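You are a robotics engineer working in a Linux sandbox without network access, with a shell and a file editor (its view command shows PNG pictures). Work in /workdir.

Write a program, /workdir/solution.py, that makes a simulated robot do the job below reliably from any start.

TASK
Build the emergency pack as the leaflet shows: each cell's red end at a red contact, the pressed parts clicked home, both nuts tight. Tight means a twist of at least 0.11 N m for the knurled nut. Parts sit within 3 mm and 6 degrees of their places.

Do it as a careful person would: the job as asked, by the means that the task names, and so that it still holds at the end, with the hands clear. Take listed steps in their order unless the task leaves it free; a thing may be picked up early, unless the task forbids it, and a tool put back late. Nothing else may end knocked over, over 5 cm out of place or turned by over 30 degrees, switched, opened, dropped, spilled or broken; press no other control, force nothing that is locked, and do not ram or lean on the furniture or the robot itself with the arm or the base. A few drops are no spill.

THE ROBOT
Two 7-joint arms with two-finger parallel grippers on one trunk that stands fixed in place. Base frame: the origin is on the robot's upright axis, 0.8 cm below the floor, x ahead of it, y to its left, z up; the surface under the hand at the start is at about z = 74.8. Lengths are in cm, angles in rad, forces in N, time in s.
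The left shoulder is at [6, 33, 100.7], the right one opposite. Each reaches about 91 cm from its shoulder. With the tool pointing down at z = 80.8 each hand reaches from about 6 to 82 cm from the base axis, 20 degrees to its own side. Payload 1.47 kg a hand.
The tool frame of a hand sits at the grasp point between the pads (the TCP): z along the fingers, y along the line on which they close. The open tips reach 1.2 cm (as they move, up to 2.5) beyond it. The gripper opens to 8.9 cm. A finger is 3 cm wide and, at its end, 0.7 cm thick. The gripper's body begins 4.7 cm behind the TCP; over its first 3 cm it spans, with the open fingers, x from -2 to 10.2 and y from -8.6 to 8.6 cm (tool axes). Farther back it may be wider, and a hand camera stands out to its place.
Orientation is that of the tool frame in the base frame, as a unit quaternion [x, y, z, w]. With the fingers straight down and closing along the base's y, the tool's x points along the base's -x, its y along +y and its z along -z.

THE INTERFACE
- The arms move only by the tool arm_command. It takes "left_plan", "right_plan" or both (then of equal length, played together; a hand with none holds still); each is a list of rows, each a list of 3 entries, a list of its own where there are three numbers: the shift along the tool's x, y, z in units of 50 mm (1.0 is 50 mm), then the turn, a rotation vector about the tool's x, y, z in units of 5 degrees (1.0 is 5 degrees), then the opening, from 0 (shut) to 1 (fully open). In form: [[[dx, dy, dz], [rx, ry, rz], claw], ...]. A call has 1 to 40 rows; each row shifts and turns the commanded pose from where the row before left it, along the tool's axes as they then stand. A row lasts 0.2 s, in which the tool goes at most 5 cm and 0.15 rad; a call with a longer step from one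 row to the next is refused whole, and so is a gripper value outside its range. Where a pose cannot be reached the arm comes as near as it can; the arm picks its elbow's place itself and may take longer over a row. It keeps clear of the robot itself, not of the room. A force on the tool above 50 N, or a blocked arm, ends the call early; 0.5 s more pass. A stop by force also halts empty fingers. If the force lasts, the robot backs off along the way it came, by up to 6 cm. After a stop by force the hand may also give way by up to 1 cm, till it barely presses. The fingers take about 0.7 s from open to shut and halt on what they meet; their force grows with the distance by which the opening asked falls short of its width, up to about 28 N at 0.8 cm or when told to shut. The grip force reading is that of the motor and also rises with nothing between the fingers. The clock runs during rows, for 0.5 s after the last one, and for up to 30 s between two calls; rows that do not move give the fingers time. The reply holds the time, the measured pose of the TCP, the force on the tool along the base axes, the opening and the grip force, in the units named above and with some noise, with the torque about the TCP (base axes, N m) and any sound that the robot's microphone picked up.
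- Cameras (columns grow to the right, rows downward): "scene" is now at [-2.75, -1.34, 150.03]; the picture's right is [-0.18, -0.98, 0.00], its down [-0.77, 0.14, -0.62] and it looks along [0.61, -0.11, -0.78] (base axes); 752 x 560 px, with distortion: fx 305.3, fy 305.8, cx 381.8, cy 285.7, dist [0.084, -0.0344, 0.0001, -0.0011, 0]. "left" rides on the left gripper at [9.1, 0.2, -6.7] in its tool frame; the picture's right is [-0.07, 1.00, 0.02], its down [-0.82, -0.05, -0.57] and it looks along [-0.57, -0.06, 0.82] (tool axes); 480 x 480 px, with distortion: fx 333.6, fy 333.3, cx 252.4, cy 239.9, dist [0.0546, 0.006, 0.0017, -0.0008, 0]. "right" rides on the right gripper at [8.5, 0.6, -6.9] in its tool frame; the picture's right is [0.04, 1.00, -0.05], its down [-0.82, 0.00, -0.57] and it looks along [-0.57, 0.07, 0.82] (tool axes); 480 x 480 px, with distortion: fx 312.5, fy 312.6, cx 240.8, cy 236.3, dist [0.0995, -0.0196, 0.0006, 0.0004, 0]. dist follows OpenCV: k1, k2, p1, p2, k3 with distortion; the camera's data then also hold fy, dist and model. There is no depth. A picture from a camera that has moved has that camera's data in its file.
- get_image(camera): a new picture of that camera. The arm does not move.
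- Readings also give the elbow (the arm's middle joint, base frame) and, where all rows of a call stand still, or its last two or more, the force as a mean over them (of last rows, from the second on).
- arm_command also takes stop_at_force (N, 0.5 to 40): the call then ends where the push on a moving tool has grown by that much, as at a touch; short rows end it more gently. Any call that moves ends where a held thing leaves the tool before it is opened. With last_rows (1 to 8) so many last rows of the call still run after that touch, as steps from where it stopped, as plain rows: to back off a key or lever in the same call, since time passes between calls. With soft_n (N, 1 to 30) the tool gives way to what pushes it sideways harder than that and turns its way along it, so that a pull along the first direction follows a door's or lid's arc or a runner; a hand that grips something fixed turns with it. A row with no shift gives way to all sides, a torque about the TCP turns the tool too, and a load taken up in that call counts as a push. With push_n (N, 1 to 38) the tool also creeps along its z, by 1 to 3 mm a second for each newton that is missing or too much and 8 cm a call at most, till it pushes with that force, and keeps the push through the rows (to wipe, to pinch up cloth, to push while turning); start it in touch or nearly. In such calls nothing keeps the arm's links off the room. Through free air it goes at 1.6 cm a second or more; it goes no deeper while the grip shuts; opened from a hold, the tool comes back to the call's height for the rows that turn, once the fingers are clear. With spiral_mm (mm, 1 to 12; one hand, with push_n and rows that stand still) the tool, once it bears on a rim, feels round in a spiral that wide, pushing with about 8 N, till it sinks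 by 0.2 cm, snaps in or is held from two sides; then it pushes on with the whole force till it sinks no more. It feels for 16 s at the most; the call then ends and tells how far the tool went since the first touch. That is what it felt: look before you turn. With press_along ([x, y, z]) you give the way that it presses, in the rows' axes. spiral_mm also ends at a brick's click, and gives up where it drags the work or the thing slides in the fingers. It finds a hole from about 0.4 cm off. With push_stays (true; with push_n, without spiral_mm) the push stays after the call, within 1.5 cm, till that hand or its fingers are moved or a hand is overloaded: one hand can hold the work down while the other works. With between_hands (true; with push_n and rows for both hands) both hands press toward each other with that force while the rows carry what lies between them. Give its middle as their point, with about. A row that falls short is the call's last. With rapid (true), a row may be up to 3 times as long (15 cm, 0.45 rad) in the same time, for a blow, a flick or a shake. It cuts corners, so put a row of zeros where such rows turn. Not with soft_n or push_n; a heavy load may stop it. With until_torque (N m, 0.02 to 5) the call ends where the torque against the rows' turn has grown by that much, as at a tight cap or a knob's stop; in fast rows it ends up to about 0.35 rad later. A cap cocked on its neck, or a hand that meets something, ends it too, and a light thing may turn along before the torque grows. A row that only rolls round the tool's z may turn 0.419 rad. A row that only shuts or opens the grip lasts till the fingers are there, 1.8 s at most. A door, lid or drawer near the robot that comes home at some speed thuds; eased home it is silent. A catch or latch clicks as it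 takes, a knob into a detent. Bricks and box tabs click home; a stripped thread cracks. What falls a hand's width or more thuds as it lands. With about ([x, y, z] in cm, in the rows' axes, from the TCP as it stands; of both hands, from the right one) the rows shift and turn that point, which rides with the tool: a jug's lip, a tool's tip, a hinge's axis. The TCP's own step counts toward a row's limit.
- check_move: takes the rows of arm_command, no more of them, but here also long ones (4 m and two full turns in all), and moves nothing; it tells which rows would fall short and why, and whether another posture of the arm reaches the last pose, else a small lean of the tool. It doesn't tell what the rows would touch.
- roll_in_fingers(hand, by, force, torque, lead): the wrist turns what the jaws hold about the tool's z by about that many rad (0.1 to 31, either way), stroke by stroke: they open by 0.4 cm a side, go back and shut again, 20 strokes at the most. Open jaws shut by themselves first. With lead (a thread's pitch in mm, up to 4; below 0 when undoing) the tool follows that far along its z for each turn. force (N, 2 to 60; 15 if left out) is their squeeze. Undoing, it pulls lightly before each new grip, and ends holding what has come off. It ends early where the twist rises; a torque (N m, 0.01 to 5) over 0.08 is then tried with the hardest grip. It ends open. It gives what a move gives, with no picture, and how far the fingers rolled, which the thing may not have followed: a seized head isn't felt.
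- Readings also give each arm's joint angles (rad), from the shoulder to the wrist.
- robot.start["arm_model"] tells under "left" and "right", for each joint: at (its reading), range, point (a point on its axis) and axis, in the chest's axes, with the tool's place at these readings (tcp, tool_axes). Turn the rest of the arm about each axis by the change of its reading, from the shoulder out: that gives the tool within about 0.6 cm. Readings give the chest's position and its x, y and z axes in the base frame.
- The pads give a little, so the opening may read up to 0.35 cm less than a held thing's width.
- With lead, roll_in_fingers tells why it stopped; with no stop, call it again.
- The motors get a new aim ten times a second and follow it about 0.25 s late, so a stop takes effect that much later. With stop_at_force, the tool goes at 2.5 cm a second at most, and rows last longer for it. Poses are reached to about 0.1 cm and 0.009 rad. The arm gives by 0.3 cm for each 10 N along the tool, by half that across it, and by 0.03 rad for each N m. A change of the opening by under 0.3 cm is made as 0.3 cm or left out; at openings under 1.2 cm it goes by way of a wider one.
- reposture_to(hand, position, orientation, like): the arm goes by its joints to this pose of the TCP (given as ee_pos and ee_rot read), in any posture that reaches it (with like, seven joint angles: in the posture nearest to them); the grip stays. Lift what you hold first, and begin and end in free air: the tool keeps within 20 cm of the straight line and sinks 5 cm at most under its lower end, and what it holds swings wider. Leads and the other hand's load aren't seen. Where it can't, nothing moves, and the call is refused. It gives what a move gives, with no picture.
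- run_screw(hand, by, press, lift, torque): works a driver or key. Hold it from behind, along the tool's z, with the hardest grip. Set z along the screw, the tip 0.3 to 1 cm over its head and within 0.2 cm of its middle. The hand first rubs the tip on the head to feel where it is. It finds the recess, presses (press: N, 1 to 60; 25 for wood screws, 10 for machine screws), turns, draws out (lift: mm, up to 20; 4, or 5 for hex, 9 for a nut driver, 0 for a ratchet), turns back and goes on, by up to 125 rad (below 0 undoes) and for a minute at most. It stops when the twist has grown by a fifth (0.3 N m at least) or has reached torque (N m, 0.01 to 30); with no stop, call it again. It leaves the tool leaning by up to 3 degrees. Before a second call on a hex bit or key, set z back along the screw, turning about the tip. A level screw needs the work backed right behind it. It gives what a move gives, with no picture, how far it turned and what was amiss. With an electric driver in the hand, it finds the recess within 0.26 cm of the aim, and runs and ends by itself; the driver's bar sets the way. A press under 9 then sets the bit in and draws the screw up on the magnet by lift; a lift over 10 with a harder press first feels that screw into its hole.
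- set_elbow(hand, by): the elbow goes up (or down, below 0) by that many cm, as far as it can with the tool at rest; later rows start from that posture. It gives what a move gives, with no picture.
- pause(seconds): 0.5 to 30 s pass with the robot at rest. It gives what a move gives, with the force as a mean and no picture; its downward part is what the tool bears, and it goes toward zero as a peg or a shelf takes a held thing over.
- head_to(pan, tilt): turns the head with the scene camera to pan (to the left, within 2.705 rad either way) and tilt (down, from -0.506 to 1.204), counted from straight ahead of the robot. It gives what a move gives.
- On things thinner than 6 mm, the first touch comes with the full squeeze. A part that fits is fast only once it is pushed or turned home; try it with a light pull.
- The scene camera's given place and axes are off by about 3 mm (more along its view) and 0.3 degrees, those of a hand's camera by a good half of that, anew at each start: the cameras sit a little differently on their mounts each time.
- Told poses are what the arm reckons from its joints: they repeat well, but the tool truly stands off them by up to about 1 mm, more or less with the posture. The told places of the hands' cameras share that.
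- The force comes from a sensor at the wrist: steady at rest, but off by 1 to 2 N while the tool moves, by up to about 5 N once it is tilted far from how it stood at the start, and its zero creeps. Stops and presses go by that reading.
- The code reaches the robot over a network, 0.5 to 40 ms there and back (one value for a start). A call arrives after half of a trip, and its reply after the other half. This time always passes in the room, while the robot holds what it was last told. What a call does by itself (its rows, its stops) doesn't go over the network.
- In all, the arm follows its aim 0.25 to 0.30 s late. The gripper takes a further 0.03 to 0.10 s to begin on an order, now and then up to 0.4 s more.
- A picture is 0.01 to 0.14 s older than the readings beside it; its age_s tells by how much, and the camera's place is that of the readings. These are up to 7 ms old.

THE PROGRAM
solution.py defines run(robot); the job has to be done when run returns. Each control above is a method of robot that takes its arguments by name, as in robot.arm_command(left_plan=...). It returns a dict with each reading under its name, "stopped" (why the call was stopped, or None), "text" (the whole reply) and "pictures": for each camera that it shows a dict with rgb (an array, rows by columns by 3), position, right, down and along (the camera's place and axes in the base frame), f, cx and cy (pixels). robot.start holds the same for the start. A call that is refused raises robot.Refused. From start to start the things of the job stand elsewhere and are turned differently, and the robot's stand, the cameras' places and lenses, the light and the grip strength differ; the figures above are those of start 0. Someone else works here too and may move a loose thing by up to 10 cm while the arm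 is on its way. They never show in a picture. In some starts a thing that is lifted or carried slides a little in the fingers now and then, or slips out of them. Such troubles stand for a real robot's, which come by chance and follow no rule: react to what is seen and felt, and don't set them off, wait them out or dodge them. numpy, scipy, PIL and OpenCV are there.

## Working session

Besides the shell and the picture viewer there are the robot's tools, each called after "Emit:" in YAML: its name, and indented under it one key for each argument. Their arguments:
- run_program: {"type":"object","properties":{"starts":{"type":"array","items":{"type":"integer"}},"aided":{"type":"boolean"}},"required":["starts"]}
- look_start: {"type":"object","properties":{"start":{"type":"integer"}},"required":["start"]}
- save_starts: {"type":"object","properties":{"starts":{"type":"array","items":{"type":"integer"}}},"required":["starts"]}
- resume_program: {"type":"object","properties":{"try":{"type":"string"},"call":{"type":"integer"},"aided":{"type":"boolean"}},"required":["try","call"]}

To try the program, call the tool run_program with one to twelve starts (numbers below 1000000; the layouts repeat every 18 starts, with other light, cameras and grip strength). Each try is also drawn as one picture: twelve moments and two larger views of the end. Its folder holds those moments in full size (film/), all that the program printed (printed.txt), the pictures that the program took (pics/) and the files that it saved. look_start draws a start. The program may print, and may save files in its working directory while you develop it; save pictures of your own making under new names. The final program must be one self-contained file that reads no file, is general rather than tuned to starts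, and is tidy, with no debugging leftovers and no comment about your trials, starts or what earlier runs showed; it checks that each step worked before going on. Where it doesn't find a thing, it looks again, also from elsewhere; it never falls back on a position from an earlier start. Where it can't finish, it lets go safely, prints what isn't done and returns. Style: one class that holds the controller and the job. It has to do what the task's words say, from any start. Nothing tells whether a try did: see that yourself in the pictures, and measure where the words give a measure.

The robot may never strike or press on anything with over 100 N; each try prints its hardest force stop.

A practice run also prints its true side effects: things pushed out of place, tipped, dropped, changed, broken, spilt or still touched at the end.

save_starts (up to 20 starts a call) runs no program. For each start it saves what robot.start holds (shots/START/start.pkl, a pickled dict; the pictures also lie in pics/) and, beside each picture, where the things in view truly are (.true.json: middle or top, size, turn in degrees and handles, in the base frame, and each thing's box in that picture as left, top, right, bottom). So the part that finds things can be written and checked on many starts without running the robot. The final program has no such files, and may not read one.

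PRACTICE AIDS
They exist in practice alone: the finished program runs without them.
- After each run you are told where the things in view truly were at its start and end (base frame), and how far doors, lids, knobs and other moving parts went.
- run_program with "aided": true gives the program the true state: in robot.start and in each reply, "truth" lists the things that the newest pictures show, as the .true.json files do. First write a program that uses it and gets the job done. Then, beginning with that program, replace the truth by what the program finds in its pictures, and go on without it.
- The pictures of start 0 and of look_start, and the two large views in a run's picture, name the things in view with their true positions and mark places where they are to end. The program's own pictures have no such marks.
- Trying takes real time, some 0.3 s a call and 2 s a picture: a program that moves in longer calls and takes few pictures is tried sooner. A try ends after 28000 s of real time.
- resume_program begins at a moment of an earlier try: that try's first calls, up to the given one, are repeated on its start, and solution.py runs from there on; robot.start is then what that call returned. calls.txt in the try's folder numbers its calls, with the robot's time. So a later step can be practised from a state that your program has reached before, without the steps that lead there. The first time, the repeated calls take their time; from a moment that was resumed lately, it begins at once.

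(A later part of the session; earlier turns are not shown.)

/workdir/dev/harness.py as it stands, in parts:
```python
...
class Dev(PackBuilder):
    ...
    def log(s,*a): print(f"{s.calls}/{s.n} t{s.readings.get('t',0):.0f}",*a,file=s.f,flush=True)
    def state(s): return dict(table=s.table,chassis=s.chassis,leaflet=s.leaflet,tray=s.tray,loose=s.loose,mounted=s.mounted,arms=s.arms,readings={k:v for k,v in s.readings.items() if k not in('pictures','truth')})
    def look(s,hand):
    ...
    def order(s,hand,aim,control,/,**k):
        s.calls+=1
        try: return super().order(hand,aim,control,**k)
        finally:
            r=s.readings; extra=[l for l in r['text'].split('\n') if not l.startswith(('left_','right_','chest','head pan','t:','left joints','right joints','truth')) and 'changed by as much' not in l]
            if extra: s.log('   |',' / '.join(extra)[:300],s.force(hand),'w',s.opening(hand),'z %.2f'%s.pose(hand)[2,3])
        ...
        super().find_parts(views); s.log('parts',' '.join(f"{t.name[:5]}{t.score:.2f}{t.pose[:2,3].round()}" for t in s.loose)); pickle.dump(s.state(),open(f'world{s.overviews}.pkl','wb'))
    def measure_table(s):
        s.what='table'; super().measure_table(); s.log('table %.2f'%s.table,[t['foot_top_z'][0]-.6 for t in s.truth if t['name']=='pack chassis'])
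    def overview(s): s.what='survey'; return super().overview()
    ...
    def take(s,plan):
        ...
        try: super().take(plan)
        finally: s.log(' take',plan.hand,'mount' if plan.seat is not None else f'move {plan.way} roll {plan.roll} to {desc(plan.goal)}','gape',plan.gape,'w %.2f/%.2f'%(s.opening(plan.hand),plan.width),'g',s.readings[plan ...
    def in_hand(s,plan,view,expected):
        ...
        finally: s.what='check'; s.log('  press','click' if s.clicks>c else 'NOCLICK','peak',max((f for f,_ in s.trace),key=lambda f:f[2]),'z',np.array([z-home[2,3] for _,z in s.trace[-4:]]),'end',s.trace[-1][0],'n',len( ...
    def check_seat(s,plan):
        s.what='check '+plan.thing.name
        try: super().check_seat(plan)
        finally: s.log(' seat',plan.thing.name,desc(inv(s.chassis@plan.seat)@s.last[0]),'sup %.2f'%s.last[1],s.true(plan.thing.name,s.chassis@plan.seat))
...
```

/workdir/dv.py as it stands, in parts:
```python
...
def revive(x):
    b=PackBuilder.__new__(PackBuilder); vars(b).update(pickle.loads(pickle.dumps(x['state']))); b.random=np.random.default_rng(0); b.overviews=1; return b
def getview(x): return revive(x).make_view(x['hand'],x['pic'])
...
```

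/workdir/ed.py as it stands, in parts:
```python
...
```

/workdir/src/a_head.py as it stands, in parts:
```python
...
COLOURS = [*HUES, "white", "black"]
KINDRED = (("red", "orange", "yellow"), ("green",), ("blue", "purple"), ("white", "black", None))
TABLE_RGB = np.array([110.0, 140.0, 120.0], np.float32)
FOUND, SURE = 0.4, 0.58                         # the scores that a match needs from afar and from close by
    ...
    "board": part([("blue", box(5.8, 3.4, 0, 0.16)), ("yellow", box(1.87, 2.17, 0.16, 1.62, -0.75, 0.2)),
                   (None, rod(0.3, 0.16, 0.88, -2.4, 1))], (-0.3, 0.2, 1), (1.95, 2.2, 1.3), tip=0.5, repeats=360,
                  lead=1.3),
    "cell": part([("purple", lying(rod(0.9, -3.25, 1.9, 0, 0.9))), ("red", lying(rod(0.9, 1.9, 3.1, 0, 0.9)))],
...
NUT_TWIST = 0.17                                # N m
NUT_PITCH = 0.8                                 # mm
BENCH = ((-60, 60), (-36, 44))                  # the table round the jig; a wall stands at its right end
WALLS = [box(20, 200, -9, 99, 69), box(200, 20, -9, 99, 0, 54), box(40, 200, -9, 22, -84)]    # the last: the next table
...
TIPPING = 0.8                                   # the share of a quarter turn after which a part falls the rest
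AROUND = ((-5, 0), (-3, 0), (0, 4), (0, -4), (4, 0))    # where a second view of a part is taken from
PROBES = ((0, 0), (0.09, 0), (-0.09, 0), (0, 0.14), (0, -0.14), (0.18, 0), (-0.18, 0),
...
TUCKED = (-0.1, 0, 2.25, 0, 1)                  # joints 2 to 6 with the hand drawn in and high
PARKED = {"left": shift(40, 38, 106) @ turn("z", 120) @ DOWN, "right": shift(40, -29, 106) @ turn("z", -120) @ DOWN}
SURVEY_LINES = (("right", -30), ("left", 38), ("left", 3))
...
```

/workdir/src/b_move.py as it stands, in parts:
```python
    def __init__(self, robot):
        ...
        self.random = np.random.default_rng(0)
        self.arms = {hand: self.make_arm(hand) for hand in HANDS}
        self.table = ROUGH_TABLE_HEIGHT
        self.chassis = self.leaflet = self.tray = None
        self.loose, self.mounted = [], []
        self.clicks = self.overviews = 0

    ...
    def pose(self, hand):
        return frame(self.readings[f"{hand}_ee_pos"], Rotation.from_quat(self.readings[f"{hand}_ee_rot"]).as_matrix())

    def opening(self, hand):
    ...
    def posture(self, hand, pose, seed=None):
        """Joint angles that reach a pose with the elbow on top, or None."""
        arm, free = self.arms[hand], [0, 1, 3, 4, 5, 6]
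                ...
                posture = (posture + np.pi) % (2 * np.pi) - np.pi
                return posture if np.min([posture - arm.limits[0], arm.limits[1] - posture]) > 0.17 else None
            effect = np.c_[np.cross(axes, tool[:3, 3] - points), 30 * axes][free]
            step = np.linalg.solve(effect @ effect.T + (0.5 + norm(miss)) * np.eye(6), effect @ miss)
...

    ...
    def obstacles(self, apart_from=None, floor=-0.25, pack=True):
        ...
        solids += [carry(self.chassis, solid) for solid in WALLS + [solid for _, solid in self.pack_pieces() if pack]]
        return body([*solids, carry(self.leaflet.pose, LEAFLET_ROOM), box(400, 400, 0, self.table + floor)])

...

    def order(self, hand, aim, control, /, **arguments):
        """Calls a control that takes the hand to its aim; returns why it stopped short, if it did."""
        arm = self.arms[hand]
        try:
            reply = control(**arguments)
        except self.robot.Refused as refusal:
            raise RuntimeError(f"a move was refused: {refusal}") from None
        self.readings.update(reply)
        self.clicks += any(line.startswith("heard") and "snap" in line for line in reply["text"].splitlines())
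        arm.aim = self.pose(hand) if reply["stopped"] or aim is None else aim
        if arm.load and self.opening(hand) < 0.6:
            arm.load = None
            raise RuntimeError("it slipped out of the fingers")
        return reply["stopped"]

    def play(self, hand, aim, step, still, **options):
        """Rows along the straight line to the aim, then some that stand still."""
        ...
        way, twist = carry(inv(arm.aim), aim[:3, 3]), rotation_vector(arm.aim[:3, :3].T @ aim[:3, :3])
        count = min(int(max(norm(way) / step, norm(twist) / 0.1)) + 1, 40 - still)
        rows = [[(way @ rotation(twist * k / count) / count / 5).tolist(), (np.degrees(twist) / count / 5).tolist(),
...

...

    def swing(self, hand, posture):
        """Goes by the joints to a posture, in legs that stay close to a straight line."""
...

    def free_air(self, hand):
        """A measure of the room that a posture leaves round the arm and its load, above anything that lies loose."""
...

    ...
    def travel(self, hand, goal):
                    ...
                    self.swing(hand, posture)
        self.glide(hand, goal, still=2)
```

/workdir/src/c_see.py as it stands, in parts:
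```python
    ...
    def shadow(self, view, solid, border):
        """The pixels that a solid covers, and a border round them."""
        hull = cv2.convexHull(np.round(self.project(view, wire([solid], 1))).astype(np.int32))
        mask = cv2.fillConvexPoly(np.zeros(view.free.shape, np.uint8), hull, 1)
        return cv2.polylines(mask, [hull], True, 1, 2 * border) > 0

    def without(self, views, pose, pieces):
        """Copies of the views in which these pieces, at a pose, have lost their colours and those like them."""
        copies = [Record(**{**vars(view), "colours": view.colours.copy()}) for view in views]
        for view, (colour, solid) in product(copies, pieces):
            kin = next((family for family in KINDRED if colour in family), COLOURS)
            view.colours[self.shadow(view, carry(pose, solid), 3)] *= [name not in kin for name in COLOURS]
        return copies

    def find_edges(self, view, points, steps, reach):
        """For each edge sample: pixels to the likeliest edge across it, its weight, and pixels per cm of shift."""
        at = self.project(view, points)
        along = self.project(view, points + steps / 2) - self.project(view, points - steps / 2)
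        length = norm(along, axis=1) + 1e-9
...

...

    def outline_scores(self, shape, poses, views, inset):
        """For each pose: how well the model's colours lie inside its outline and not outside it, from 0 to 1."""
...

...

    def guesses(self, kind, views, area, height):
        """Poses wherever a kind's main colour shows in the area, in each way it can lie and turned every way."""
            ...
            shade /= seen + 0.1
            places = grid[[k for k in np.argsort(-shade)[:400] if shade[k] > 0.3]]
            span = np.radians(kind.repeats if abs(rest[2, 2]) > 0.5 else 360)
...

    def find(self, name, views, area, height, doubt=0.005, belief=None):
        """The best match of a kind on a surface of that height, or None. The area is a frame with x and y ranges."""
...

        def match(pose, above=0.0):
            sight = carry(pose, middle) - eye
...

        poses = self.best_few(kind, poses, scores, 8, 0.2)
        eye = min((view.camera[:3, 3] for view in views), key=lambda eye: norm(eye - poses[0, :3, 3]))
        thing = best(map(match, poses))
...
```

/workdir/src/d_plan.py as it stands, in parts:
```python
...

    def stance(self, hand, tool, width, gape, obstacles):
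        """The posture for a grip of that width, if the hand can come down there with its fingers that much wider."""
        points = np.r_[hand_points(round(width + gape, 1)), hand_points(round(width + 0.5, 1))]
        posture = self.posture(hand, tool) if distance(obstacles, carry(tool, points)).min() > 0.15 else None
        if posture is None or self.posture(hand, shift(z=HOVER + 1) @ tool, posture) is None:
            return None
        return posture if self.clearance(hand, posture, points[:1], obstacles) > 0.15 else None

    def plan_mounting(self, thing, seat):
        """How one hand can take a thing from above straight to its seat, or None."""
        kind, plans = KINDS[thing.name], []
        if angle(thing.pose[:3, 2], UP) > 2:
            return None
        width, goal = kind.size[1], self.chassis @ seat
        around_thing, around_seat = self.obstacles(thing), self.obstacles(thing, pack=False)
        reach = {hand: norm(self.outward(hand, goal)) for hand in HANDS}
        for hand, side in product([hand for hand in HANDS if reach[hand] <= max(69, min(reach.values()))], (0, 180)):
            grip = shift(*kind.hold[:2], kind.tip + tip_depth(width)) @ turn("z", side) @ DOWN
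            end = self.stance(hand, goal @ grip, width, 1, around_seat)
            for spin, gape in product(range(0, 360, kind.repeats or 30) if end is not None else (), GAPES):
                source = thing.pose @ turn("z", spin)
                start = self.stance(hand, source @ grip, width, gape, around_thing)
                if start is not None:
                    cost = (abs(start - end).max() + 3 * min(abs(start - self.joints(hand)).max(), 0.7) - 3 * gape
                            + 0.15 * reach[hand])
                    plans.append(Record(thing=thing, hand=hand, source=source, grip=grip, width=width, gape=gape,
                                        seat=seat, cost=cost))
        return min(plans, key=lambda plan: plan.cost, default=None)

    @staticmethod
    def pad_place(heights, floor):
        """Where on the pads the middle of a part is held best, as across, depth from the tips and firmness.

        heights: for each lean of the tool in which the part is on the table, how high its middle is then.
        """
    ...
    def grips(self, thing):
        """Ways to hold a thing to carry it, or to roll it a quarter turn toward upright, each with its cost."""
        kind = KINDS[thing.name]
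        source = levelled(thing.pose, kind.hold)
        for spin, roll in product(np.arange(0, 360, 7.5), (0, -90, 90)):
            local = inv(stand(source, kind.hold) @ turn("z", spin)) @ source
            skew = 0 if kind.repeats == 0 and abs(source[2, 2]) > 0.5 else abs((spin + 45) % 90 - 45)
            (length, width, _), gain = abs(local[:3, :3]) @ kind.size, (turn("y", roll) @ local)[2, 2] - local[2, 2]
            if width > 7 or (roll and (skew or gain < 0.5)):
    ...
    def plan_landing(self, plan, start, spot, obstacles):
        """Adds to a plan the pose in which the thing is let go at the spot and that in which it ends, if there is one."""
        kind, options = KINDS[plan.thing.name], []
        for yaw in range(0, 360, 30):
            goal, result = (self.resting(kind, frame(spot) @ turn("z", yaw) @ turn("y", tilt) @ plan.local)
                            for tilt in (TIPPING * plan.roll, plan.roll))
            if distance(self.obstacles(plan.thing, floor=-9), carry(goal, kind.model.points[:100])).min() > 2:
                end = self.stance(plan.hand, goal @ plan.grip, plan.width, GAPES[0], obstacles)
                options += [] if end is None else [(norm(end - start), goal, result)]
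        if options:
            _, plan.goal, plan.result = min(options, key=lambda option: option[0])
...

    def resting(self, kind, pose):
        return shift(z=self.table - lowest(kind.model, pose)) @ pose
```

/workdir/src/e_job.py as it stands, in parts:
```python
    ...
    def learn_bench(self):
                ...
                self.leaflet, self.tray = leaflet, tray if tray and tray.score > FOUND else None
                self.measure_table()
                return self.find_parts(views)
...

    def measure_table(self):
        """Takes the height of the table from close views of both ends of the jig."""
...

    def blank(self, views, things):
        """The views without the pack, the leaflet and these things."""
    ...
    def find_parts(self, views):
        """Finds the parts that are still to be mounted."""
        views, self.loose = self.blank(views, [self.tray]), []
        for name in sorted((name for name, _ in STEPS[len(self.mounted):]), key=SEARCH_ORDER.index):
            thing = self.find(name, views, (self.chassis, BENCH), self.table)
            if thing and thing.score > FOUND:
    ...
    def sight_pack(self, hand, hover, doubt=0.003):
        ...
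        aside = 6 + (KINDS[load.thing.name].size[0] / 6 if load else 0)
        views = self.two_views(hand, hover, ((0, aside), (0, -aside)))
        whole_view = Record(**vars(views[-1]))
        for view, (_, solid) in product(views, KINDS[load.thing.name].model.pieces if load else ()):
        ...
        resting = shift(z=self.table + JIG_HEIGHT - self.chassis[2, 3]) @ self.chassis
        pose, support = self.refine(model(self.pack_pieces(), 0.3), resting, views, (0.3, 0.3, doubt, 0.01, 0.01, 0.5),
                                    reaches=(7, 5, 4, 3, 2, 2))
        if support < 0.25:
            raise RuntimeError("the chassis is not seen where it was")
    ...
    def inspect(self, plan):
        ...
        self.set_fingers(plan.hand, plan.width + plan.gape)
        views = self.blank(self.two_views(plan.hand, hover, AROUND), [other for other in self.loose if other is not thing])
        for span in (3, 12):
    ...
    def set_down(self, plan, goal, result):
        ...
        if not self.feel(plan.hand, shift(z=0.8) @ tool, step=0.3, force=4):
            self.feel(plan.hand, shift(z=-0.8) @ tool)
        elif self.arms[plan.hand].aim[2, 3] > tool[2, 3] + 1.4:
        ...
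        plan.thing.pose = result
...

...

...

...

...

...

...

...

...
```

View /workdir/v/a.png

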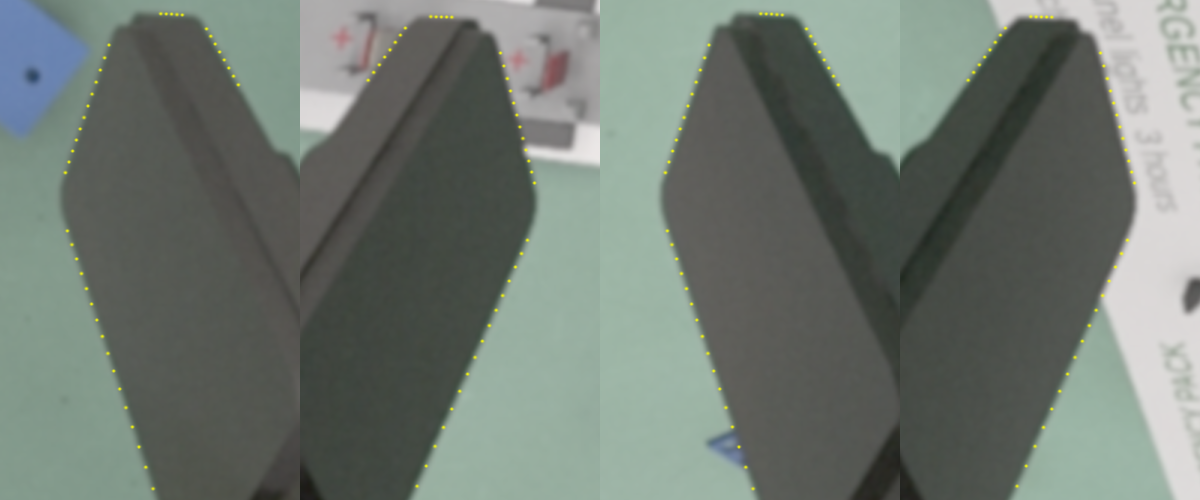

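```bash
cd /workdir && grep -h "insert nut\|fingers rolled" runs/017_start49/log.txt | cut -c1-330; python3 - <<'E'
import glob,re
for f in sorted(glob.glob('runs/01[67]*/log.txt')):
    out=[]
    for l in open(f):
        if ' table ' in l: tb=float(l.split('table')[1].split()[0])
        if 'insert nut' in l: out.append([re.sub(' +',' ',l.split('nut')[1].strip()),0,0])
        m=re.search(r'fingers rolled:? ?(?:by )?(-?[\d.]+)',l)
        if m: out[-1][1]=round(out[-1][1]+float(m[1]),1); out[-1][2]=round(float(l.split(' z ')[-1])-tb,2)
    if out: print(f.split('/')[1],out)
E
grep -h "insert cover" runs/01[67]*/log.txt | sed 's/.*cover//' | tr -s ' ' | tr '\n' ' '
```

```text
492/85 t712   insert nut [1.06 1.11 1.03 1.11 0.48]
493/85 t774    | fingers rolled: 17.628 / strokes: 7 [-0.5  0.3 -0.2] w 3.48 z 82.01
494/85 t834    | fingers rolled: 15.708 / strokes: 6 [-0.1  0.2 -0.2] w 3.48 z 81.73
495/85 t867    | fingers rolled: 4.503 / strokes: 4 / stopped: the twist at the wrist rose to the torque asked for [ 0.1  0.3 -0.3] w 3.4 z 81.66
519/91 t901   insert nut [0.49]
520/91 t963    | fingers rolled: 20.246 / strokes: 7 [0.2 0.  0.6] w 3.44 z 81.82
521/91 t1023    | fingers rolled: 15.708 / strokes: 6 [ 0.4 -0.3  0.6] w 3.44 z 81.70
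522/91 t1046    | fingers rolled: 1.902 / strokes: 3 / stopped: the twist at the wrist rose to the torque asked for [ 0.3 -0.1  0.5] w 3.36 z 81.69
016_start1 [['[0.46]', 37.7, 6.86], ['[1.21 1.33 0.7 ]', 37.7, 6.91]]
016_start12 [['[0.44]', 37.7, 7.29], ['[0.46]', 37.8, 7.16]]
016_start2 [['[1. 0.46]', 38.0, 6.88], ['[0.46]', 37.9, 7.2]]
017_start36 [['[0.44]', 37.5, 7.04], ['[0.51]', 37.9, 7.32]]
017_start42 [['[1.05 1.12 0.5 ]', 37.8, 6.89], ['[0.48]', 37.6, 6.97]]
017_start44 [['[0.47]', 37.9, 6.78], ['[0.46]', 37.8, 6.84]]
017_start45 [['[0.48]', 37.7, 6.8], ['[1.1 1.09 0.45]', 37.8, 6.86]]
017_start46 [['[0.46]', 38.0, 7.26], ['[0.48]', 37.6, 7.1]]
017_start47 [['[0.49]', 37.6, 6.88], ['[0.47]', 37.6, 6.62]]
017_start49 [['[1.06 1.11 1.03 1.11 0.48]', 37.8, 6.93], ['[0.49]', 37.8, 6.96]]
017_start50 [['[0.46]', 38.0, 6.64], ['[1.02 0.45]', 37.5, 7.22]]
 [-0.01]  [0.01]  [3.06 0.02]  [0.01]  [3.01 0. ]  [ 1.03 1.02 2.87 1.13 -0.15]  [0.27]  [ 2.78 -0.21]  [3.03 0.01]  [-0.08]  [-0.01]  [-0.12]  [-0.12]  [0.02]  [ 2.87 -0.12]  [0.02]  [ 3.01 -0. ]  [-0.]  [-0.03]  [0.01]  [ 2.9 -0.13]  [0.03] 
```

```bash
cd /workdir && cp -r src src_017 && python3 - <<'E'
from ed import *
# ---------------- head
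sub('a_head.py','''PARKED = {"left": shift(40, 38, 106) @ turn("z", 120) @ DOWN, "right": shift(40, -29, 106) @ turn("z", -120) @ DOWN}''',
'''PARKED = {"left": shift(30, 35, 132) @ turn("z", 120) @ DOWN, "right": shift(30, -31, 132) @ turn("z", -120) @ DOWN}''')
sub('a_head.py','''tip=0.5, repeats=360,
                  lead=1.3),''','''tip=0.5, repeats=360,
                  lead=1.3, rests=(UPRIGHT, ON_END, inv(ON_END), ON_HEAD)),''')
sub('a_head.py','''NUT_PITCH = 0.8                                 # mm
''','''NUT_PITCH, NUT_THREAD = 0.8, 4.8                # mm
''')
# ---------------- move
sub('b_move.py','''        self.arms = {hand: self.make_arm(hand) for hand in HANDS}
''','''        self.offsets = {hand: np.zeros(3) for hand in HANDS}
        self.arms = {hand: self.make_arm(hand) for hand in HANDS}
''')
sub('b_move.py','''        self.loose, self.mounted = [], []
''','''        self.loose, self.mounted, self.failed = [], [], []
''')
sub('b_move.py','''        return frame(self.readings[f"{hand}_ee_pos"], Rotation.from_quat(self.readings[f"{hand}_ee_rot"]).as_matrix())
''','''        return frame(self.readings[f"{hand}_ee_pos"] + self.offsets[hand],
                     Rotation.from_quat(self.readings[f"{hand}_ee_rot"]).as_matrix())
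''')
sub('b_move.py','''"""Joint angles that reach a pose with the elbow on top, or None."""''','''"""Joint angles that reach a pose with the elbow on top and the wrist bent forward, or None."""''')
sub('b_move.py','''                return posture if np.min([posture - arm.limits[0], arm.limits[1] - posture]) > 0.17 else None
''','''                leeway = np.min([posture - arm.limits[0], arm.limits[1] - posture])
                return posture if leeway > 0.17 and posture[5] > 0.1 else None
''')
sub('b_move.py','''        return body([*solids, carry(self.leaflet.pose, LEAFLET_ROOM)''','''        solids += [rod(9, -40, 6) + arm.points[0] for arm in self.arms.values()]
        return body([*solids, carry(self.leaflet.pose, LEAFLET_ROOM)''')
between('b_move.py','    def order(','    def play(','''    def order(self, hand, aim, control, /, **arguments):
        """Calls a control that takes the hand to its aim; returns why it stopped short, if it did."""
        arm, reply = self.arms[hand], control(**arguments)
        self.readings.update(reply)
        self.clicks += any(line.startswith("heard") and "snap" in line for line in reply["text"].splitlines())
        arm.aim = self.pose(hand) if reply["stopped"] or aim is None else aim
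        if arm.load and self.opening(hand) < 0.6:
            self.forget(arm.load.thing)
            arm.load = None
            raise RuntimeError("it slipped out of the fingers")
        return reply["stopped"]

    def forget(self, thing):
        self.loose = [other for other in self.loose if other is not thing]

''')
between('b_move.py','    def swing(','    def free_air(','''    def swing(self, hand, posture, stride=1.1):
        """Goes to a posture by legs along the straight way of the joints; a load is carried slowly."""
        here = self.joints(hand)
        slowly = self.arms[hand].load and min(here[5], posture[5]) > 0.45
        count = int(abs(posture - here)[:6].max() / (0.35 if slowly else stride)) + 1
        for leg in np.linspace(here, posture, max(count, int(abs(posture - here)[6] / 2.5) + 1) + 1)[1:]:
            aim = self.forward(hand, leg)[0]
            if slowly or stride < 0.1:
                self.glide(hand, aim, step=2.5)
                continue
            try:
                if stopped := self.order(hand, aim, self.robot.reposture_to, hand=hand, like=leg.tolist(),
                                         position=(aim[:3, 3] - self.offsets[hand]).tolist(),
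                                         orientation=Rotation.from_matrix(aim[:3, :3]).as_quat().tolist()):
                    raise RuntimeError(stopped)
            except self.robot.Refused:
                self.swing(hand, leg, stride / 4)

''')
sub('b_move.py','''        self.glide(hand, goal, still=2)
''','''        self.glide(hand, goal, still=2)
        if not near(self.pose(hand), goal, 0.8, 4):
            self.arms[hand].aim = self.pose(hand)
            raise RuntimeError("the arm did not get there")
''')
sub('b_move.py',"norm(twist) / 0.1)) + 1","norm(twist) / 0.13)) + 1")
# ---------------- see
between('c_see.py','    def without(','    def find_edges(','''    def without(self, views, pose, pieces):
        """Copies of the views in which these pieces, at a pose, have lost their colours and those like them."""
        copies = []
        for view in views:
            kept = np.ones(view.colours.shape, bool)
            for colour, solid in pieces:
                kept[self.shadow(view, carry(pose, solid), 0)] = True
                kept[self.shadow(view, carry(pose, solid), 3)] &= [name not in KINDRED[colour] for name in COLOURS]
            copies.append(Record(**{**vars(view), "colours": view.colours * kept}))
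        return copies

''')
sub('c_see.py',"return cv2.polylines(mask, [hull], True, 1, 2 * border) > 0","return cv2.polylines(mask, [hull], True, int(border > 0), 2 * abs(border)) > 0")
sub('c_see.py','"""The pixels that a solid covers, and a border round them."""','"""The pixels that a solid covers, grown or shrunk by a border."""')
sub('c_see.py',"carry(pose, solid), 0)] = True","carry(pose, solid), -3)] = True")
sub('a_head.py','''KINDRED = (("red", "orange", "yellow"), ("green",), ("blue", "purple"), ("white", "black", None))
''','''WARM, COLD, GREY = ("red", "orange", "yellow"), ("blue", "purple"), ("white", "black")
KINDRED = {**dict.fromkeys(WARM, WARM), **dict.fromkeys(COLD, COLD), "green": ("green",), "white": ("white",),
           "black": GREY, None: GREY, "print": COLOURS}    # what each colour may be taken for
''')
sub('c_see.py','''    def outline_scores(''','''    def refine_widely(self, shape, expected, views, slack):
        """The best of the fits that begin round the expected pose."""
        return max((self.refine(shape, expected @ shift(x, y), views, slack, expected=expected)
                    for x, y in product((0, -0.22, 0.22), repeat=2)), key=lambda fit: fit[1])

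    def outline_scores(''')
between('c_see.py','    def find(self','        def match(','''    def home_in(self, kind, views, area, heights, freedom, rounds):
        """The few poses that match a kind's outline best, after shaking the likeliest guesses by less and less.

        freedom: how much they are shaken along and about x, y and z.
        """
        shape, tries = kind.model, 50
        poses = np.concatenate([self.guesses(kind, views, area, height, 400 // len(heights)) for height in heights])
        if not len(poses):
            return poses
        batches = np.array_split(poses, len(poses) // 1500 + 1)
        scores = np.concatenate([self.outline_scores(shape, batch, views, 2) for batch in batches])
        poses = self.best_few(kind, poses, scores, 20, 0.3)
        middle, length, margin = shape.points.mean(0), np.ptp(shape.points, axis=0).max(), shape.margin.max()
        for spread in np.geomspace(0.6 * margin, 0.04, rounds + int(4 * margin)):
            noise = self.random.normal(size=(len(poses) * tries, 6)) * spread * freedom
            noise[::tries] = 0
            trials = np.repeat(poses, tries, 0) @ frame(middle)
            trials[:, :3, 3] += noise[:, :3]
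            trials[:, :3, :3] = Rotation.from_rotvec(noise[:, 3:] * 3 / length).as_matrix() @ trials[:, :3, :3]
            trials = trials @ frame(-middle)
            scores = self.outline_scores(shape, trials, views, 0.08 + 2 * spread).reshape(-1, tries)
            poses, scores = trials[np.arange(len(poses)) * tries + scores.argmax(1)], scores.max(1)
        return self.best_few(kind, poses, scores, 8, 0.2)

    def find(self, name, views, area, height, doubt=0.005, belief=None):
        """The best match of a kind on a surface of that height, or None. The area is a frame with x and y ranges."""
        kind, shape = KINDS[name], KINDS[name].model
        poses, middle = self.home_in(kind, views, area, [height], (1, 1, doubt, 0, 0, 1), 4), shape.points.mean(0)
        if not len(poses):
            return None

''')
sub('c_see.py','''        poses = self.best_few(kind, poses, scores, 8, 0.2)
        eye = min(''','''        eye = min(''')
sub('c_see.py','def guesses(self, kind, views, area, height):','def guesses(self, kind, views, area, height, count):')
sub('c_see.py','np.argsort(-shade)[:400]','np.argsort(-shade)[:count]')
sub('c_see.py','''    @staticmethod
    def lookalikes(''','''    def find_part(self, name, views, area, enough, belief=None):
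        """The best match of a loose part; unless it scores enough as it rests, it may lie askew or on the pack."""
        kind, thing = KINDS[name], self.find(name, views, area, self.table, belief=belief)
        if thing and thing.score > enough:
            return thing
        poses = self.home_in(kind, views, area, self.table + np.arange(0.3, 5), (1, 1, 1.5, 1.5, 1.5, 1), 10)
        fallen = max((self.judge(name, *self.refine(kind.model, pose, views, (1, 1, 1, 10, 10, 10)), views)
                      for pose in poses), key=lambda match: match.merit, default=None)
        return fallen if not thing or (fallen and fallen.score > thing.score + 0.1) else thing

    @staticmethod
    def lookalikes(''')
E
python3 - <<'E'
import sys; sys.path.insert(0,'/workdir')
from ed import *
# ---------------- plan
between('d_plan.py','    def stance(','    @staticmethod\n    def pad_place','''    def stance(self, hand, tool, width, gape, obstacles):
        """The posture for a grip of that width, if the hand can come down there with its fingers that much wider."""
        points = np.r_[hand_points(round(width + gape, 1)), hand_points(round(width + 0.5, 1))]
        posture = self.posture(hand, tool) if distance(obstacles, carry(tool, points)).min() > 0.15 else None
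        if posture is None or self.posture(hand, shift(z=HOVER + 1) @ tool, posture) is None:
            return None
        failures = sum(plan.hand == hand and near(plan.source @ plan.grip, tool, 3, 20) for plan in self.failed)
        return posture if failures < 2 and self.clearance(hand, posture, points[:1], obstacles) > 0.15 else None

    def seat_grips(self, thing, seat):
        """The grips from above with which a thing can be put in its seat, each with its hand and posture there."""
        kind, goal, obstacles = KINDS[thing.name], self.chassis @ seat, self.obstacles(thing, pack=False)
        reach = {hand: norm(self.outward(hand, goal)) for hand in HANDS}
        for hand, side in product([hand for hand in HANDS if reach[hand] <= max(69, min(reach.values()))], (0, 180)):
            grip = shift(*kind.hold[:2], kind.tip + tip_depth(kind.size[1])) @ turn("z", side) @ DOWN
            if (posture := self.stance(hand, goal @ grip, kind.size[1], 1, obstacles)) is not None:
                yield hand, grip, posture

    def plan_mounting(self, thing, seat):
        """How one hand can take a thing from above straight to its seat, or None."""
        kind, obstacles, plans = KINDS[thing.name], self.obstacles(thing), []
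        if angle(thing.pose[:3, 2], UP) > 2 or thing.pose[2, 3] > self.table + 1.6:
            return None
        for (hand, grip, end), spin, gape in product(self.seat_grips(thing, seat), range(0, 360, kind.repeats or 30), GAPES):
            source = thing.pose @ turn("z", spin)
            start = self.stance(hand, source @ grip, kind.size[1], gape, obstacles)
            if start is not None:
                cost = (abs(start - end).max() + 3 * min(abs(start - self.joints(hand)).max(), 0.7) - 3 * gape
                        + 0.15 * norm(self.outward(hand, self.chassis @ seat)))
                plans.append(Record(thing=thing, hand=hand, source=source, grip=grip, width=kind.size[1], gape=gape,
                                    seat=seat, cost=cost))
        return min(plans, key=lambda plan: plan.cost, default=None)

''')
sub('d_plan.py','''        kind = KINDS[thing.name]
        source = levelled(thing.pose, kind.hold)
''','''        kind = KINDS[thing.name]
        low, high = kind.model.points.min(0), kind.model.points.max(0)
        hold, size = (kind.hold, kind.size) if thing.pose[2, 2] > 0.7 else ((low + high) / 2, high - low)
        source = levelled(thing.pose, hold)
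''')
sub('d_plan.py',"stand(source, kind.hold)","stand(source, hold)")
sub('d_plan.py',"abs(local[:3, :3]) @ kind.size","abs(local[:3, :3]) @ size")
sub('d_plan.py','''    def resting(self, kind, pose):''','''    def plan_clearing(self, thing, seat, place, possible):
        """How to move off the loose part near a place that keeps something from being possible, or None."""
        loose = self.loose
        others = sorted((other for other in loose if other is not thing),
                        key=lambda other: distance(KINDS[other.name].model.body, carry(inv(other.pose) @ place, [UP]))[0])
        for count in range(min(3, len(others)) + 1):
            self.loose = others[count:]
            found, self.loose = possible(), loose
            if found:
                return self.plan_moving(others[count - 1], seat) if count else None
        return None

    def plan(self, thing, seat):
        """The next move on a thing's way to its seat."""
        plan = (self.plan_mounting(thing, seat)
                or self.plan_clearing(thing, seat, self.chassis @ seat, lambda: any(self.seat_grips(thing, seat)))
                or self.plan_moving(thing, seat)
                or self.plan_clearing(thing, seat, thing.pose, lambda: self.plan_moving(thing, seat)))
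        if plan is None:
            self.failed = []
            self.forget(thing)
            raise RuntimeError("no hand can take it where it lies")
        return plan

    def resting(self, kind, pose):''')
sub('d_plan.py','''            if distance(self.obstacles(plan.thing, floor=-9), carry(goal, kind.model.points[:100])).min() > 2:
                end = self.stance(plan.hand, goal @ plan.grip, plan.width, GAPES[0], obstacles)
                options += [] if end is None else [(norm(end - start), goal, result)]
''','''            if (room := distance(things, carry(goal, kind.model.points[:100])).min()) > 2:
                end = self.stance(plan.hand, goal @ plan.grip, plan.width, GAPES[0], obstacles)
                options += [] if end is None else [(norm(end - start) - 0.5 * min(room, 5), goal, result)]
''')
sub('d_plan.py','''        kind, options = KINDS[plan.thing.name], []
''','''        kind, things, options = KINDS[plan.thing.name], self.obstacles(plan.thing, floor=-9), []
''')
# ---------------- job
between('e_job.py','    def measure_table(','    def blank(','''    def align_hands(self):
        """Takes the table's height, and how far the hands disagree about places, from close views of the jig."""
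        places = {}
        for hand, x, side in (("left", -6, 0), ("right", 6, 180)):
            hover = self.chassis @ shift(x, 0, 10) @ turn("z", side) @ DOWN
            outward = self.outward(hand, hover)
            self.sight_pack(hand, frame(outward * min(68 / norm(outward) - 1, 0)) @ hover, doubt=0.3)
            places[hand] = self.chassis[:3, 3].copy()
        self.chassis[:3, 3] = sum(places.values()) / 2
        self.table = self.chassis[2, 3] - JIG_HEIGHT
        for hand, arm in self.arms.items():
            self.offsets[hand] = self.chassis[:3, 3] - places[hand]
            arm.aim = frame(self.offsets[hand]) @ arm.aim

''')
sub('e_job.py',"self.measure_table()","self.align_hands()")
sub('e_job.py',"thing = self.find(name, views, (self.chassis, BENCH), self.table)","thing = self.find_part(name, views, (self.chassis, BENCH), SURE)")
sub('e_job.py','''        views = self.two_views(hand, hover, ((0, aside), (0, -aside)))
''','''        aside = np.copysign(aside, carry(inv(hover), self.arms[hand].aim[:3, 3])[1])
        views = self.two_views(hand, hover, ((0, aside), (0, -aside)))
''')
sub('e_job.py','''        pose, support = self.refine(model(self.pack_pieces(), 0.3), resting, views, (0.3, 0.3, doubt, 0.01, 0.01, 0.5),
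                                    reaches=(7, 5, 4, 3, 2, 2))
        if support < 0.25:''','''        pose, support = self.refine_widely(model(self.pack_pieces(), 0.3), resting, views, (0.3, 0.3, doubt, 0.01, 0.01, 0.5))
        if support < 0.3:''')
between('e_job.py','        views = self.blank(self.two_views(plan.hand, hover, AROUND)','    # ---','''        views = self.two_views(plan.hand, hover, ((max(kind.size[0] / 2 - 6.2, -5), 0), *AROUND))
        views = self.blank(views, [other for other in self.loose if other is not thing])
        for span in (3, 12):
            area = frame(carry(thing.pose, kind.hold)), [(-span, span)] * 2
            seen = self.find_part(thing.name, views, area, 0.8, belief=thing.pose)
            if seen and seen.score > SURE:
                thing.pose = seen.pose
                return
        self.forget(thing)
        raise RuntimeError("it is not where it was seen")

''')
sub('a_head.py',"AROUND = ((-5, 0), (-3, 0), (0, 4), (0, -4), (4, 0))    # where a second view of a part is taken from","AROUND = ((-3, 0), (0, 4), (0, -4), (4, 0))     # where else a second view of a part may be taken from")
sub('e_job.py','''            self.feel(plan.hand, shift(z=-0.8) @ tool)
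        elif self.arms[plan.hand].aim[2, 3] > tool[2, 3] + 1.4:
            raise RuntimeError("something lies where it was to be set down")
''','''            self.feel(plan.hand, shift(z=-0.8) @ tool)
''')
sub('e_job.py','''        if held is None or not near(held, taken, 0.07, 3, kind.hold):
''','''        if held is None or norm(carry(held - taken, kind.model.points), axis=1).mean() > 0.11:
''')
sub('e_job.py',"not near(taken, inv(plan.grip), 0.3, 6, kind.hold)","not near(taken, inv(plan.grip), 0.3, 7, kind.hold)")
between('e_job.py','    def tighten(','    # ---','''    def tighten(self, hand):
        """Runs the held nut down its stud till the twist is there; undoes it again if it jams on the way."""
        self.arms[hand].load, rolled = None, 0
        for _ in range(6):
            stopped = self.order(hand, None, self.robot.roll_in_fingers, hand=hand, by=25, force=30, torque=NUT_TWIST,
                                 lead=NUT_PITCH)
            rolled += self.readings["fingers rolled"]
            if stopped and "torque asked for" in stopped:
                if rolled / (2 * np.pi) * NUT_PITCH > 0.75 * NUT_THREAD:
                    return True
                self.order(hand, None, self.robot.roll_in_fingers, hand=hand, by=-rolled - 2, force=40, lead=-NUT_PITCH)
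                break
        return False

    def seen_seated(self, plan):
        shape, view, seat = KINDS[plan.thing.name].model, self.look(plan.hand), self.chassis @ plan.seat
        pose, support = self.refine_widely(shape, seat, [view], (0.3, 0.3, 0.03, 0.1, 0.1, 4))
        return support > 0.3 and near(pose, seat, 0.3, 6)

''')
between('e_job.py','        clicks = self.clicks\n        self.insert(plan)','    def insert(','''        clicks = self.clicks
        self.insert(plan)
        tight = plan.thing.name == "nut" and self.tighten(hand)
        if kind.push and self.clicks == clicks:
            self.press(hand, self.chassis @ plan.seat @ plan.grip, kind.push)
        plan.thing.pose = self.chassis @ plan.seat
        self.let_go(hand, 1)
        if kind.push == FIRM_PUSH and self.clicks == clicks:
            self.press_with_tips(plan)
            if self.clicks == clicks:
                raise RuntimeError("it did not click home")
        if plan.thing.name == "nut" and not tight:
            raise RuntimeError("it did not come tight")
        if not self.seen_seated(plan):
            if not tight and self.clicks == clicks:
                raise RuntimeError("it is not seen in its seat")
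            print(f"{plan.thing.name}: it is fast, but not clearly seen in its seat")

''')
between('e_job.py','    def plan(self','    def free_hands(','''    def choose(self, name):
        """The loose part for a step; of two alike, one that fell on the pack, else the left one, as the seats go."""
        if len(self.loose) + len(self.mounted) < len(STEPS):
            self.find_parts(self.overview())
        things = [thing for thing in self.loose if thing.name == name]
        if not things:
            raise RuntimeError("it is not to be seen on the bench")
        pack = body([carry(self.chassis, solid) for _, solid in self.pack_pieces()])
        return max(things, key=lambda thing: (distance(pack, thing.pose[None, :3, 3])[0] < 1, thing.pose[1, 3]))

    def bring_home(self, thing, seat):
        """Looks at a thing and moves it, as often as it takes to have it in its seat."""
        plan = self.plan(thing, seat)
        try:
            for _ in range(10):
                self.inspect(plan)
                plan = self.plan(thing, seat)
                if near(self.arms[plan.hand].aim, shift(z=HOVER) @ plan.source @ plan.grip, 1.6, 16):
                    self.take(plan)
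                    if plan.seat is not None:
                        return self.mount(plan)
                    self.rise(plan.hand)
                    self.set_down(plan, plan.goal, plan.result)
                    plan = self.plan(thing, seat)
            raise RuntimeError("it does not come to lie so that it can be mounted")
        except RuntimeError:
            self.failed.append(plan)
            raise

''')
sub('e_job.py','''        for _ in range(8):
            try:''','''        for _ in range(12):
            try:''')
sub('e_job.py','''            except RuntimeError as trouble:
                print(f"{name}: {trouble}")
            else:
                self.loose = [other for other in self.loose if other is not thing]
                self.mounted.append((name, seat))
''','''            except (RuntimeError, self.robot.Refused) as trouble:
                print(f"{name}: {trouble}")
            else:
                self.forget(thing)
                self.mounted.append((name, seat))
                self.failed = []
''')
sub('e_job.py','''        except RuntimeError as trouble:
            print(f"Stopped''','''        except (RuntimeError, self.robot.Refused) as trouble:
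            print(f"Stopped''')
sub('e_job.py','''        except RuntimeError as trouble:
            print(f"The hands''','''        except (RuntimeError, self.robot.Refused) as trouble:
            print(f"The hands''')
# dev tools
sub('/workdir/dv.py',"b.overviews=1; return b","b.overviews=1; b.failed=[]; b.offsets=getattr(b,'offsets',{h:np.zeros(3) for h in HANDS}); return b")
sub('/workdir/dev/harness.py',"dict(table=s.table,","dict(offsets=s.offsets,table=s.table,")
sub('/workdir/dev/harness.py','''    def measure_table(s):
        s.what='table'; super().measure_table(); s.log('table %.2f'%s.table,[t['foot_top_z'][0]-.6 for t in s.truth if t['name']=='pack chassis'])''','''    def align_hands(s):
        s.what='table'; super().align_hands(); s.log('table %.2f'%s.table,[round(t['foot_top_z'][0]-.6,2) for t in s.truth if t['name']=='pack chassis'],s.offsets['left'])''')
sub('/workdir/dev/harness.py','''    def check_seat(s,plan):
        s.what='check '+plan.thing.name
        try: super().check_seat(plan)''','''    def refine_widely(s,*a): s.last=super().refine_widely(*a); return s.last
    def seen_seated(s,plan):
        s.what='check '+plan.thing.name
        try: return super().seen_seated(plan)''')
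sub('/workdir/dev/harness.py','''        try: return super().order(hand,aim,control,**k)
        finally:''','''        try: return super().order(hand,aim,control,**k)
        except s.robot.Refused as e: s.calls-=1; aim=None; s.readings['text']=''; s.log('   | REFUSED',str(e)[:60],bool(s.arms[hand].load),s.joints(hand),np.array(k.get('like',[]))); raise
        finally:''')
sub('/workdir/dev/harness.py',"if not l.startswith(('left_'","if l and not l.startswith(('left_'")
sub('/workdir/dev/harness.py',"move {plan.way} roll","move {np.array(plan.way)} roll")
E
grep -n "rolled" dev/e*.py | head -3; grep -h "rolled" runs/01[1-3]*/printed.txt | head -3 | cut -c1-200
```

```text
[roll] t=336.0 p=[61.3, -16.88, 80.67] z=[0.2 1.1] F=[0.4, -0.2, -0.3] M=[0.03, 0.06, 0.0] w=3.28 g=0.1 | fingers rolled: 17.104 / strokes: 6
{'stopped': None, 't': 336.0, 'head pan, tilt': [0.023, 0.925], 'fingers rolled': 17.104, 'strokes': 6, 'pictures': {}}
[roll] t=395.7 p=[61.3, -16.81, 80.53] z=[0.4 1. ] F=[0.5, -0.2, -0.8] M=[0.03, 0.08, 0.01] w=3.28 g=0.2 | fingers rolled: 15.708 / strokes: 6
```

```bash
cd /workdir && python3 - <<'E'
from ed import *
sub('e_job.py','''        """Finds the parts that are still to be mounted."""
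        views, self.loose = self.blank(views, [self.tray]), []
''','''        """Finds the parts that are still to be mounted, passing over doubtful matches that have led to nothing."""
        misleading = [plan.thing for plan in self.failed if plan.thing.score < SURE]
        views, self.loose = self.blank(views, [self.tray, *misleading]), []
''')
sub('e_job.py','''        if not things:
            raise''','''        if not things:
            self.failed = []
            raise''')
sub('e_job.py',"                thing.pose = seen.pose\n","                thing.pose, thing.score = seen.pose, seen.score\n")
E
cat > t10.py <<'E'
# resting vs fallen on normal inspections
from t4 import *
for run in sys.argv[1:]:
    out=[]
    for i in pairs(run):
        S=shots(run); x=S[i]; name=x['what'][8:]; b=revive(x); Vs=[getview(y) for y in S[i-1:i+1] if y['what']==x['what'] and x['call']-y['call']<4]
        th=min([t for t in b.loose if t.name==name],key=lambda t:norm((t.pose-b.arms[x['hand']].aim)[:2,3]))
        Vs=b.blank(Vs,[o for o in b.loose if o is not th]); area=frame(carry(th.pose,KINDS[name].hold)),[(-3,3)]*2
        r=b.find(name,Vs,area,b.table,belief=th.pose); b.find=lambda *a,**k:None; t0=time.time(); f=b.find_part(name,Vs,area,.8)
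        if r and r.score>.58: out.append((round(f.score-r.score,2),name[:4],round(r.score,2),round(angle(f.pose[:3,2],r.pose[:3,2])),i))
        else: print('  low',i,name,r and round(r.score,2),f and round(f.score,2))
    print(run,'%.1fs'%(time.time()-t0),*[' '.join(map(str,o))+' |' for o in sorted(out)[-3:]+sorted(out)[:2]],'min',min(o[2] for o in out),flush=True)
E
export OMP_NUM_THREADS=1; (python3 t10.py 017_start{36,41,42,44,45} > /tmp/a.txt 2>&1 &  python3 t10.py 017_start{46,47,49,50} 016_start11 > /tmp/b.txt 2>&1; wait; cat /tmp/a.txt /tmp/b.txt)
```

```text
  low 56 mains terminal None None
017_start36 0.2s 0.06 butt 0.91 1 83 | 0.08 cove 0.88 0 94 | 0.2 cove 0.79 0 100 | -0.13 nut 0.77 37 112 | -0.08 main 0.9 4 58 | min 0.74
  low 11 board 0.3 0.92
  low 62 lamp terminal 0.38 0.45
  low 101 button None None
017_start41 0.2s 0.04 butt 0.92 2 113 | 0.04 cell 0.78 5 46 | 0.07 butt 0.9 2 89 | -0.19 fuse 0.89 20 17 | -0.17 hood 0.88 2 78 | min 0.75
  low 17 fuse 0.43 0.42
017_start42 0.2s 0.05 cove 0.88 1 107 | 0.09 cove 0.87 0 122 | 0.1 cove 0.81 2 100 | -0.23 nut 0.89 26 132 | -0.09 cove 0.91 2 102 | min 0.73
  low 11 board 0.29 0.59
  low 32 cell 0.43 0.45
017_start44 0.2s 0.03 butt 0.93 1 76 | 0.06 cell 0.72 9 48 | 0.09 fuse 0.74 0 26 | -0.2 nut 0.81 21 96 | -0.17 fuse 0.91 13 17 | min 0.72
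  low 11 board 0.42 0.91
  low 29 cell None None
017_start45 0.2s 0.04 hood 0.9 1 67 | 0.05 lamp 0.91 0 61 | 0.09 cove 0.76 2 79 | -0.19 nut 0.87 18 93 | -0.16 cell 0.77 14 27 | min 0.75
  low 13 board 0.5 0.5
017_start46 0.2s 0.02 fuse 0.86 0 33 | 0.04 fuse 0.92 1 27 | 0.09 cove 0.78 3 79 | -0.2 nut 0.87 171 91 | -0.13 nut 0.82 13 99 | min 0.77
017_start47 0.2s 0.04 cove 0.91 1 81 | 0.04 main 0.89 4 43 | 0.07 fuse 0.75 51 21 | -0.15 nut 0.87 12 87 | -0.1 cove 0.91 4 73 | min 0.75
  low 11 board 0.32 0.87
  low 19 fuse None None
017_start49 0.2s 0.02 cell 0.85 10 29 | 0.03 cove 0.96 0 75 | 0.08 fuse 0.83 1 23 | -0.19 nut 0.8 26 87 | -0.17 cell 0.76 16 35 | min 0.76
  low 69 cover 0.46 0.41
017_start50 0.2s 0.02 cell 0.83 4 25 | 0.04 cell 0.75 10 31 | 0.12 cove 0.84 0 63 | -0.17 nut 0.83 17 91 | -0.16 cove 0.92 4 77 | min 0.75
016_start11 0.3s 0.02 cell 0.68 2 25 | 0.02 fuse 0.91 1 19 | 0.03 main 0.86 11 39 | -0.07 fuse 0.89 95 17 | -0.05 cell 0.78 8 33 | min 0.68
```

```bash
cd /workdir && cat > t11.py <<'E'
from t4 import *
def prep(run,i):
    S=shots(run); x=S[i]; name=x['what'][8:]; b=revive(x); Vs=[getview(y) for y in S[i-1:i+1] if y['what']==x['what'] and x['call']-y['call']<4]
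    th=min([t for t in b.loose if t.name==name],key=lambda t:norm((t.pose-b.arms[x['hand']].aim)[:2,3]))
    Vs=b.blank(Vs,[o for o in b.loose if o is not th]); area=frame(carry(th.pose,KINDS[name].hold)),[(-3,3)]*2
    return x,b,name,Vs,th,area
if __name__=='__main__':
  ims=[]
  for a in sys.argv[1:]:
    run,i=a.split(':'); x,b,name,Vs,th,area=prep(run,int(i))
    r=b.find(name,Vs,area,b.table,belief=th.pose); b.find=lambda *a,**k:None; f=b.find_part(name,Vs,area,.8)
    for m in (r,f):
        if m is None: continue
        t,e=truth_of(x,name,m.pose); print(a,desc(m.pose),'%.2f %.2f'%(m.score,m.merit),'outl %.2f'%b.outline_scores(KINDS[name].model,m.pose[None],Vs,.22)[0],e,t and (t['yaw'],t['tilt']))
        ims.append(overlay(b,Vs[0],[(KINDS[name].model,m.pose)],1.5,300))
  mont(ims,4,'v/a.png',1)
E
python3 t11.py 017_start41:11 017_start36:100 017_start42:100 017_start50:63
```

```text
017_start41:11 (48.11,17.54,74.14 yaw 135.5 tilt 0) 0.30 0.39 outl 0.34 [1.21 1.24 0.13] (136.0, 0)
017_start41:11 (47.08,16.45,74.23 yaw 135.8 tilt 0) 0.92 0.96 outl 0.95 [0.18 0.15 0.22] (136.0, 0)
017_start36:100 (36.54,-39.99,74.24 yaw 171.3 tilt 0) 0.79 1.06 outl 1.00 [-0.06  0.01  0.03] (171.0, 0)
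017_start36:100 (36.51,-39.96,74.04 yaw 171.1 tilt 0) 0.99 1.20 outl 1.00 [-0.09  0.04 -0.18] (171.0, 0)
017_start42:100 (74.64,-3.88,74.14 yaw 171.3 tilt 0) 0.81 1.07 outl 1.00 [-0.06  0.02  0.03] (171.0, 0)
017_start42:100 (74.56,-3.89,73.91 yaw 171.0 tilt 2) 0.90 1.12 outl 1.00 [-0.1  -0.02 -0.3 ] (171.0, 0)
017_start50:63 (55.35,-16.30,73.32 yaw -135.4 tilt 0) 0.84 1.11 outl 1.00 [ 0.15  0.1  -0.1 ] (-136.0, 0)
017_start50:63 (55.33,-16.36,73.17 yaw -135.4 tilt 0) 0.96 1.17 outl 1.00 [ 0.12  0.05 -0.25] (-136.0, 0)
```

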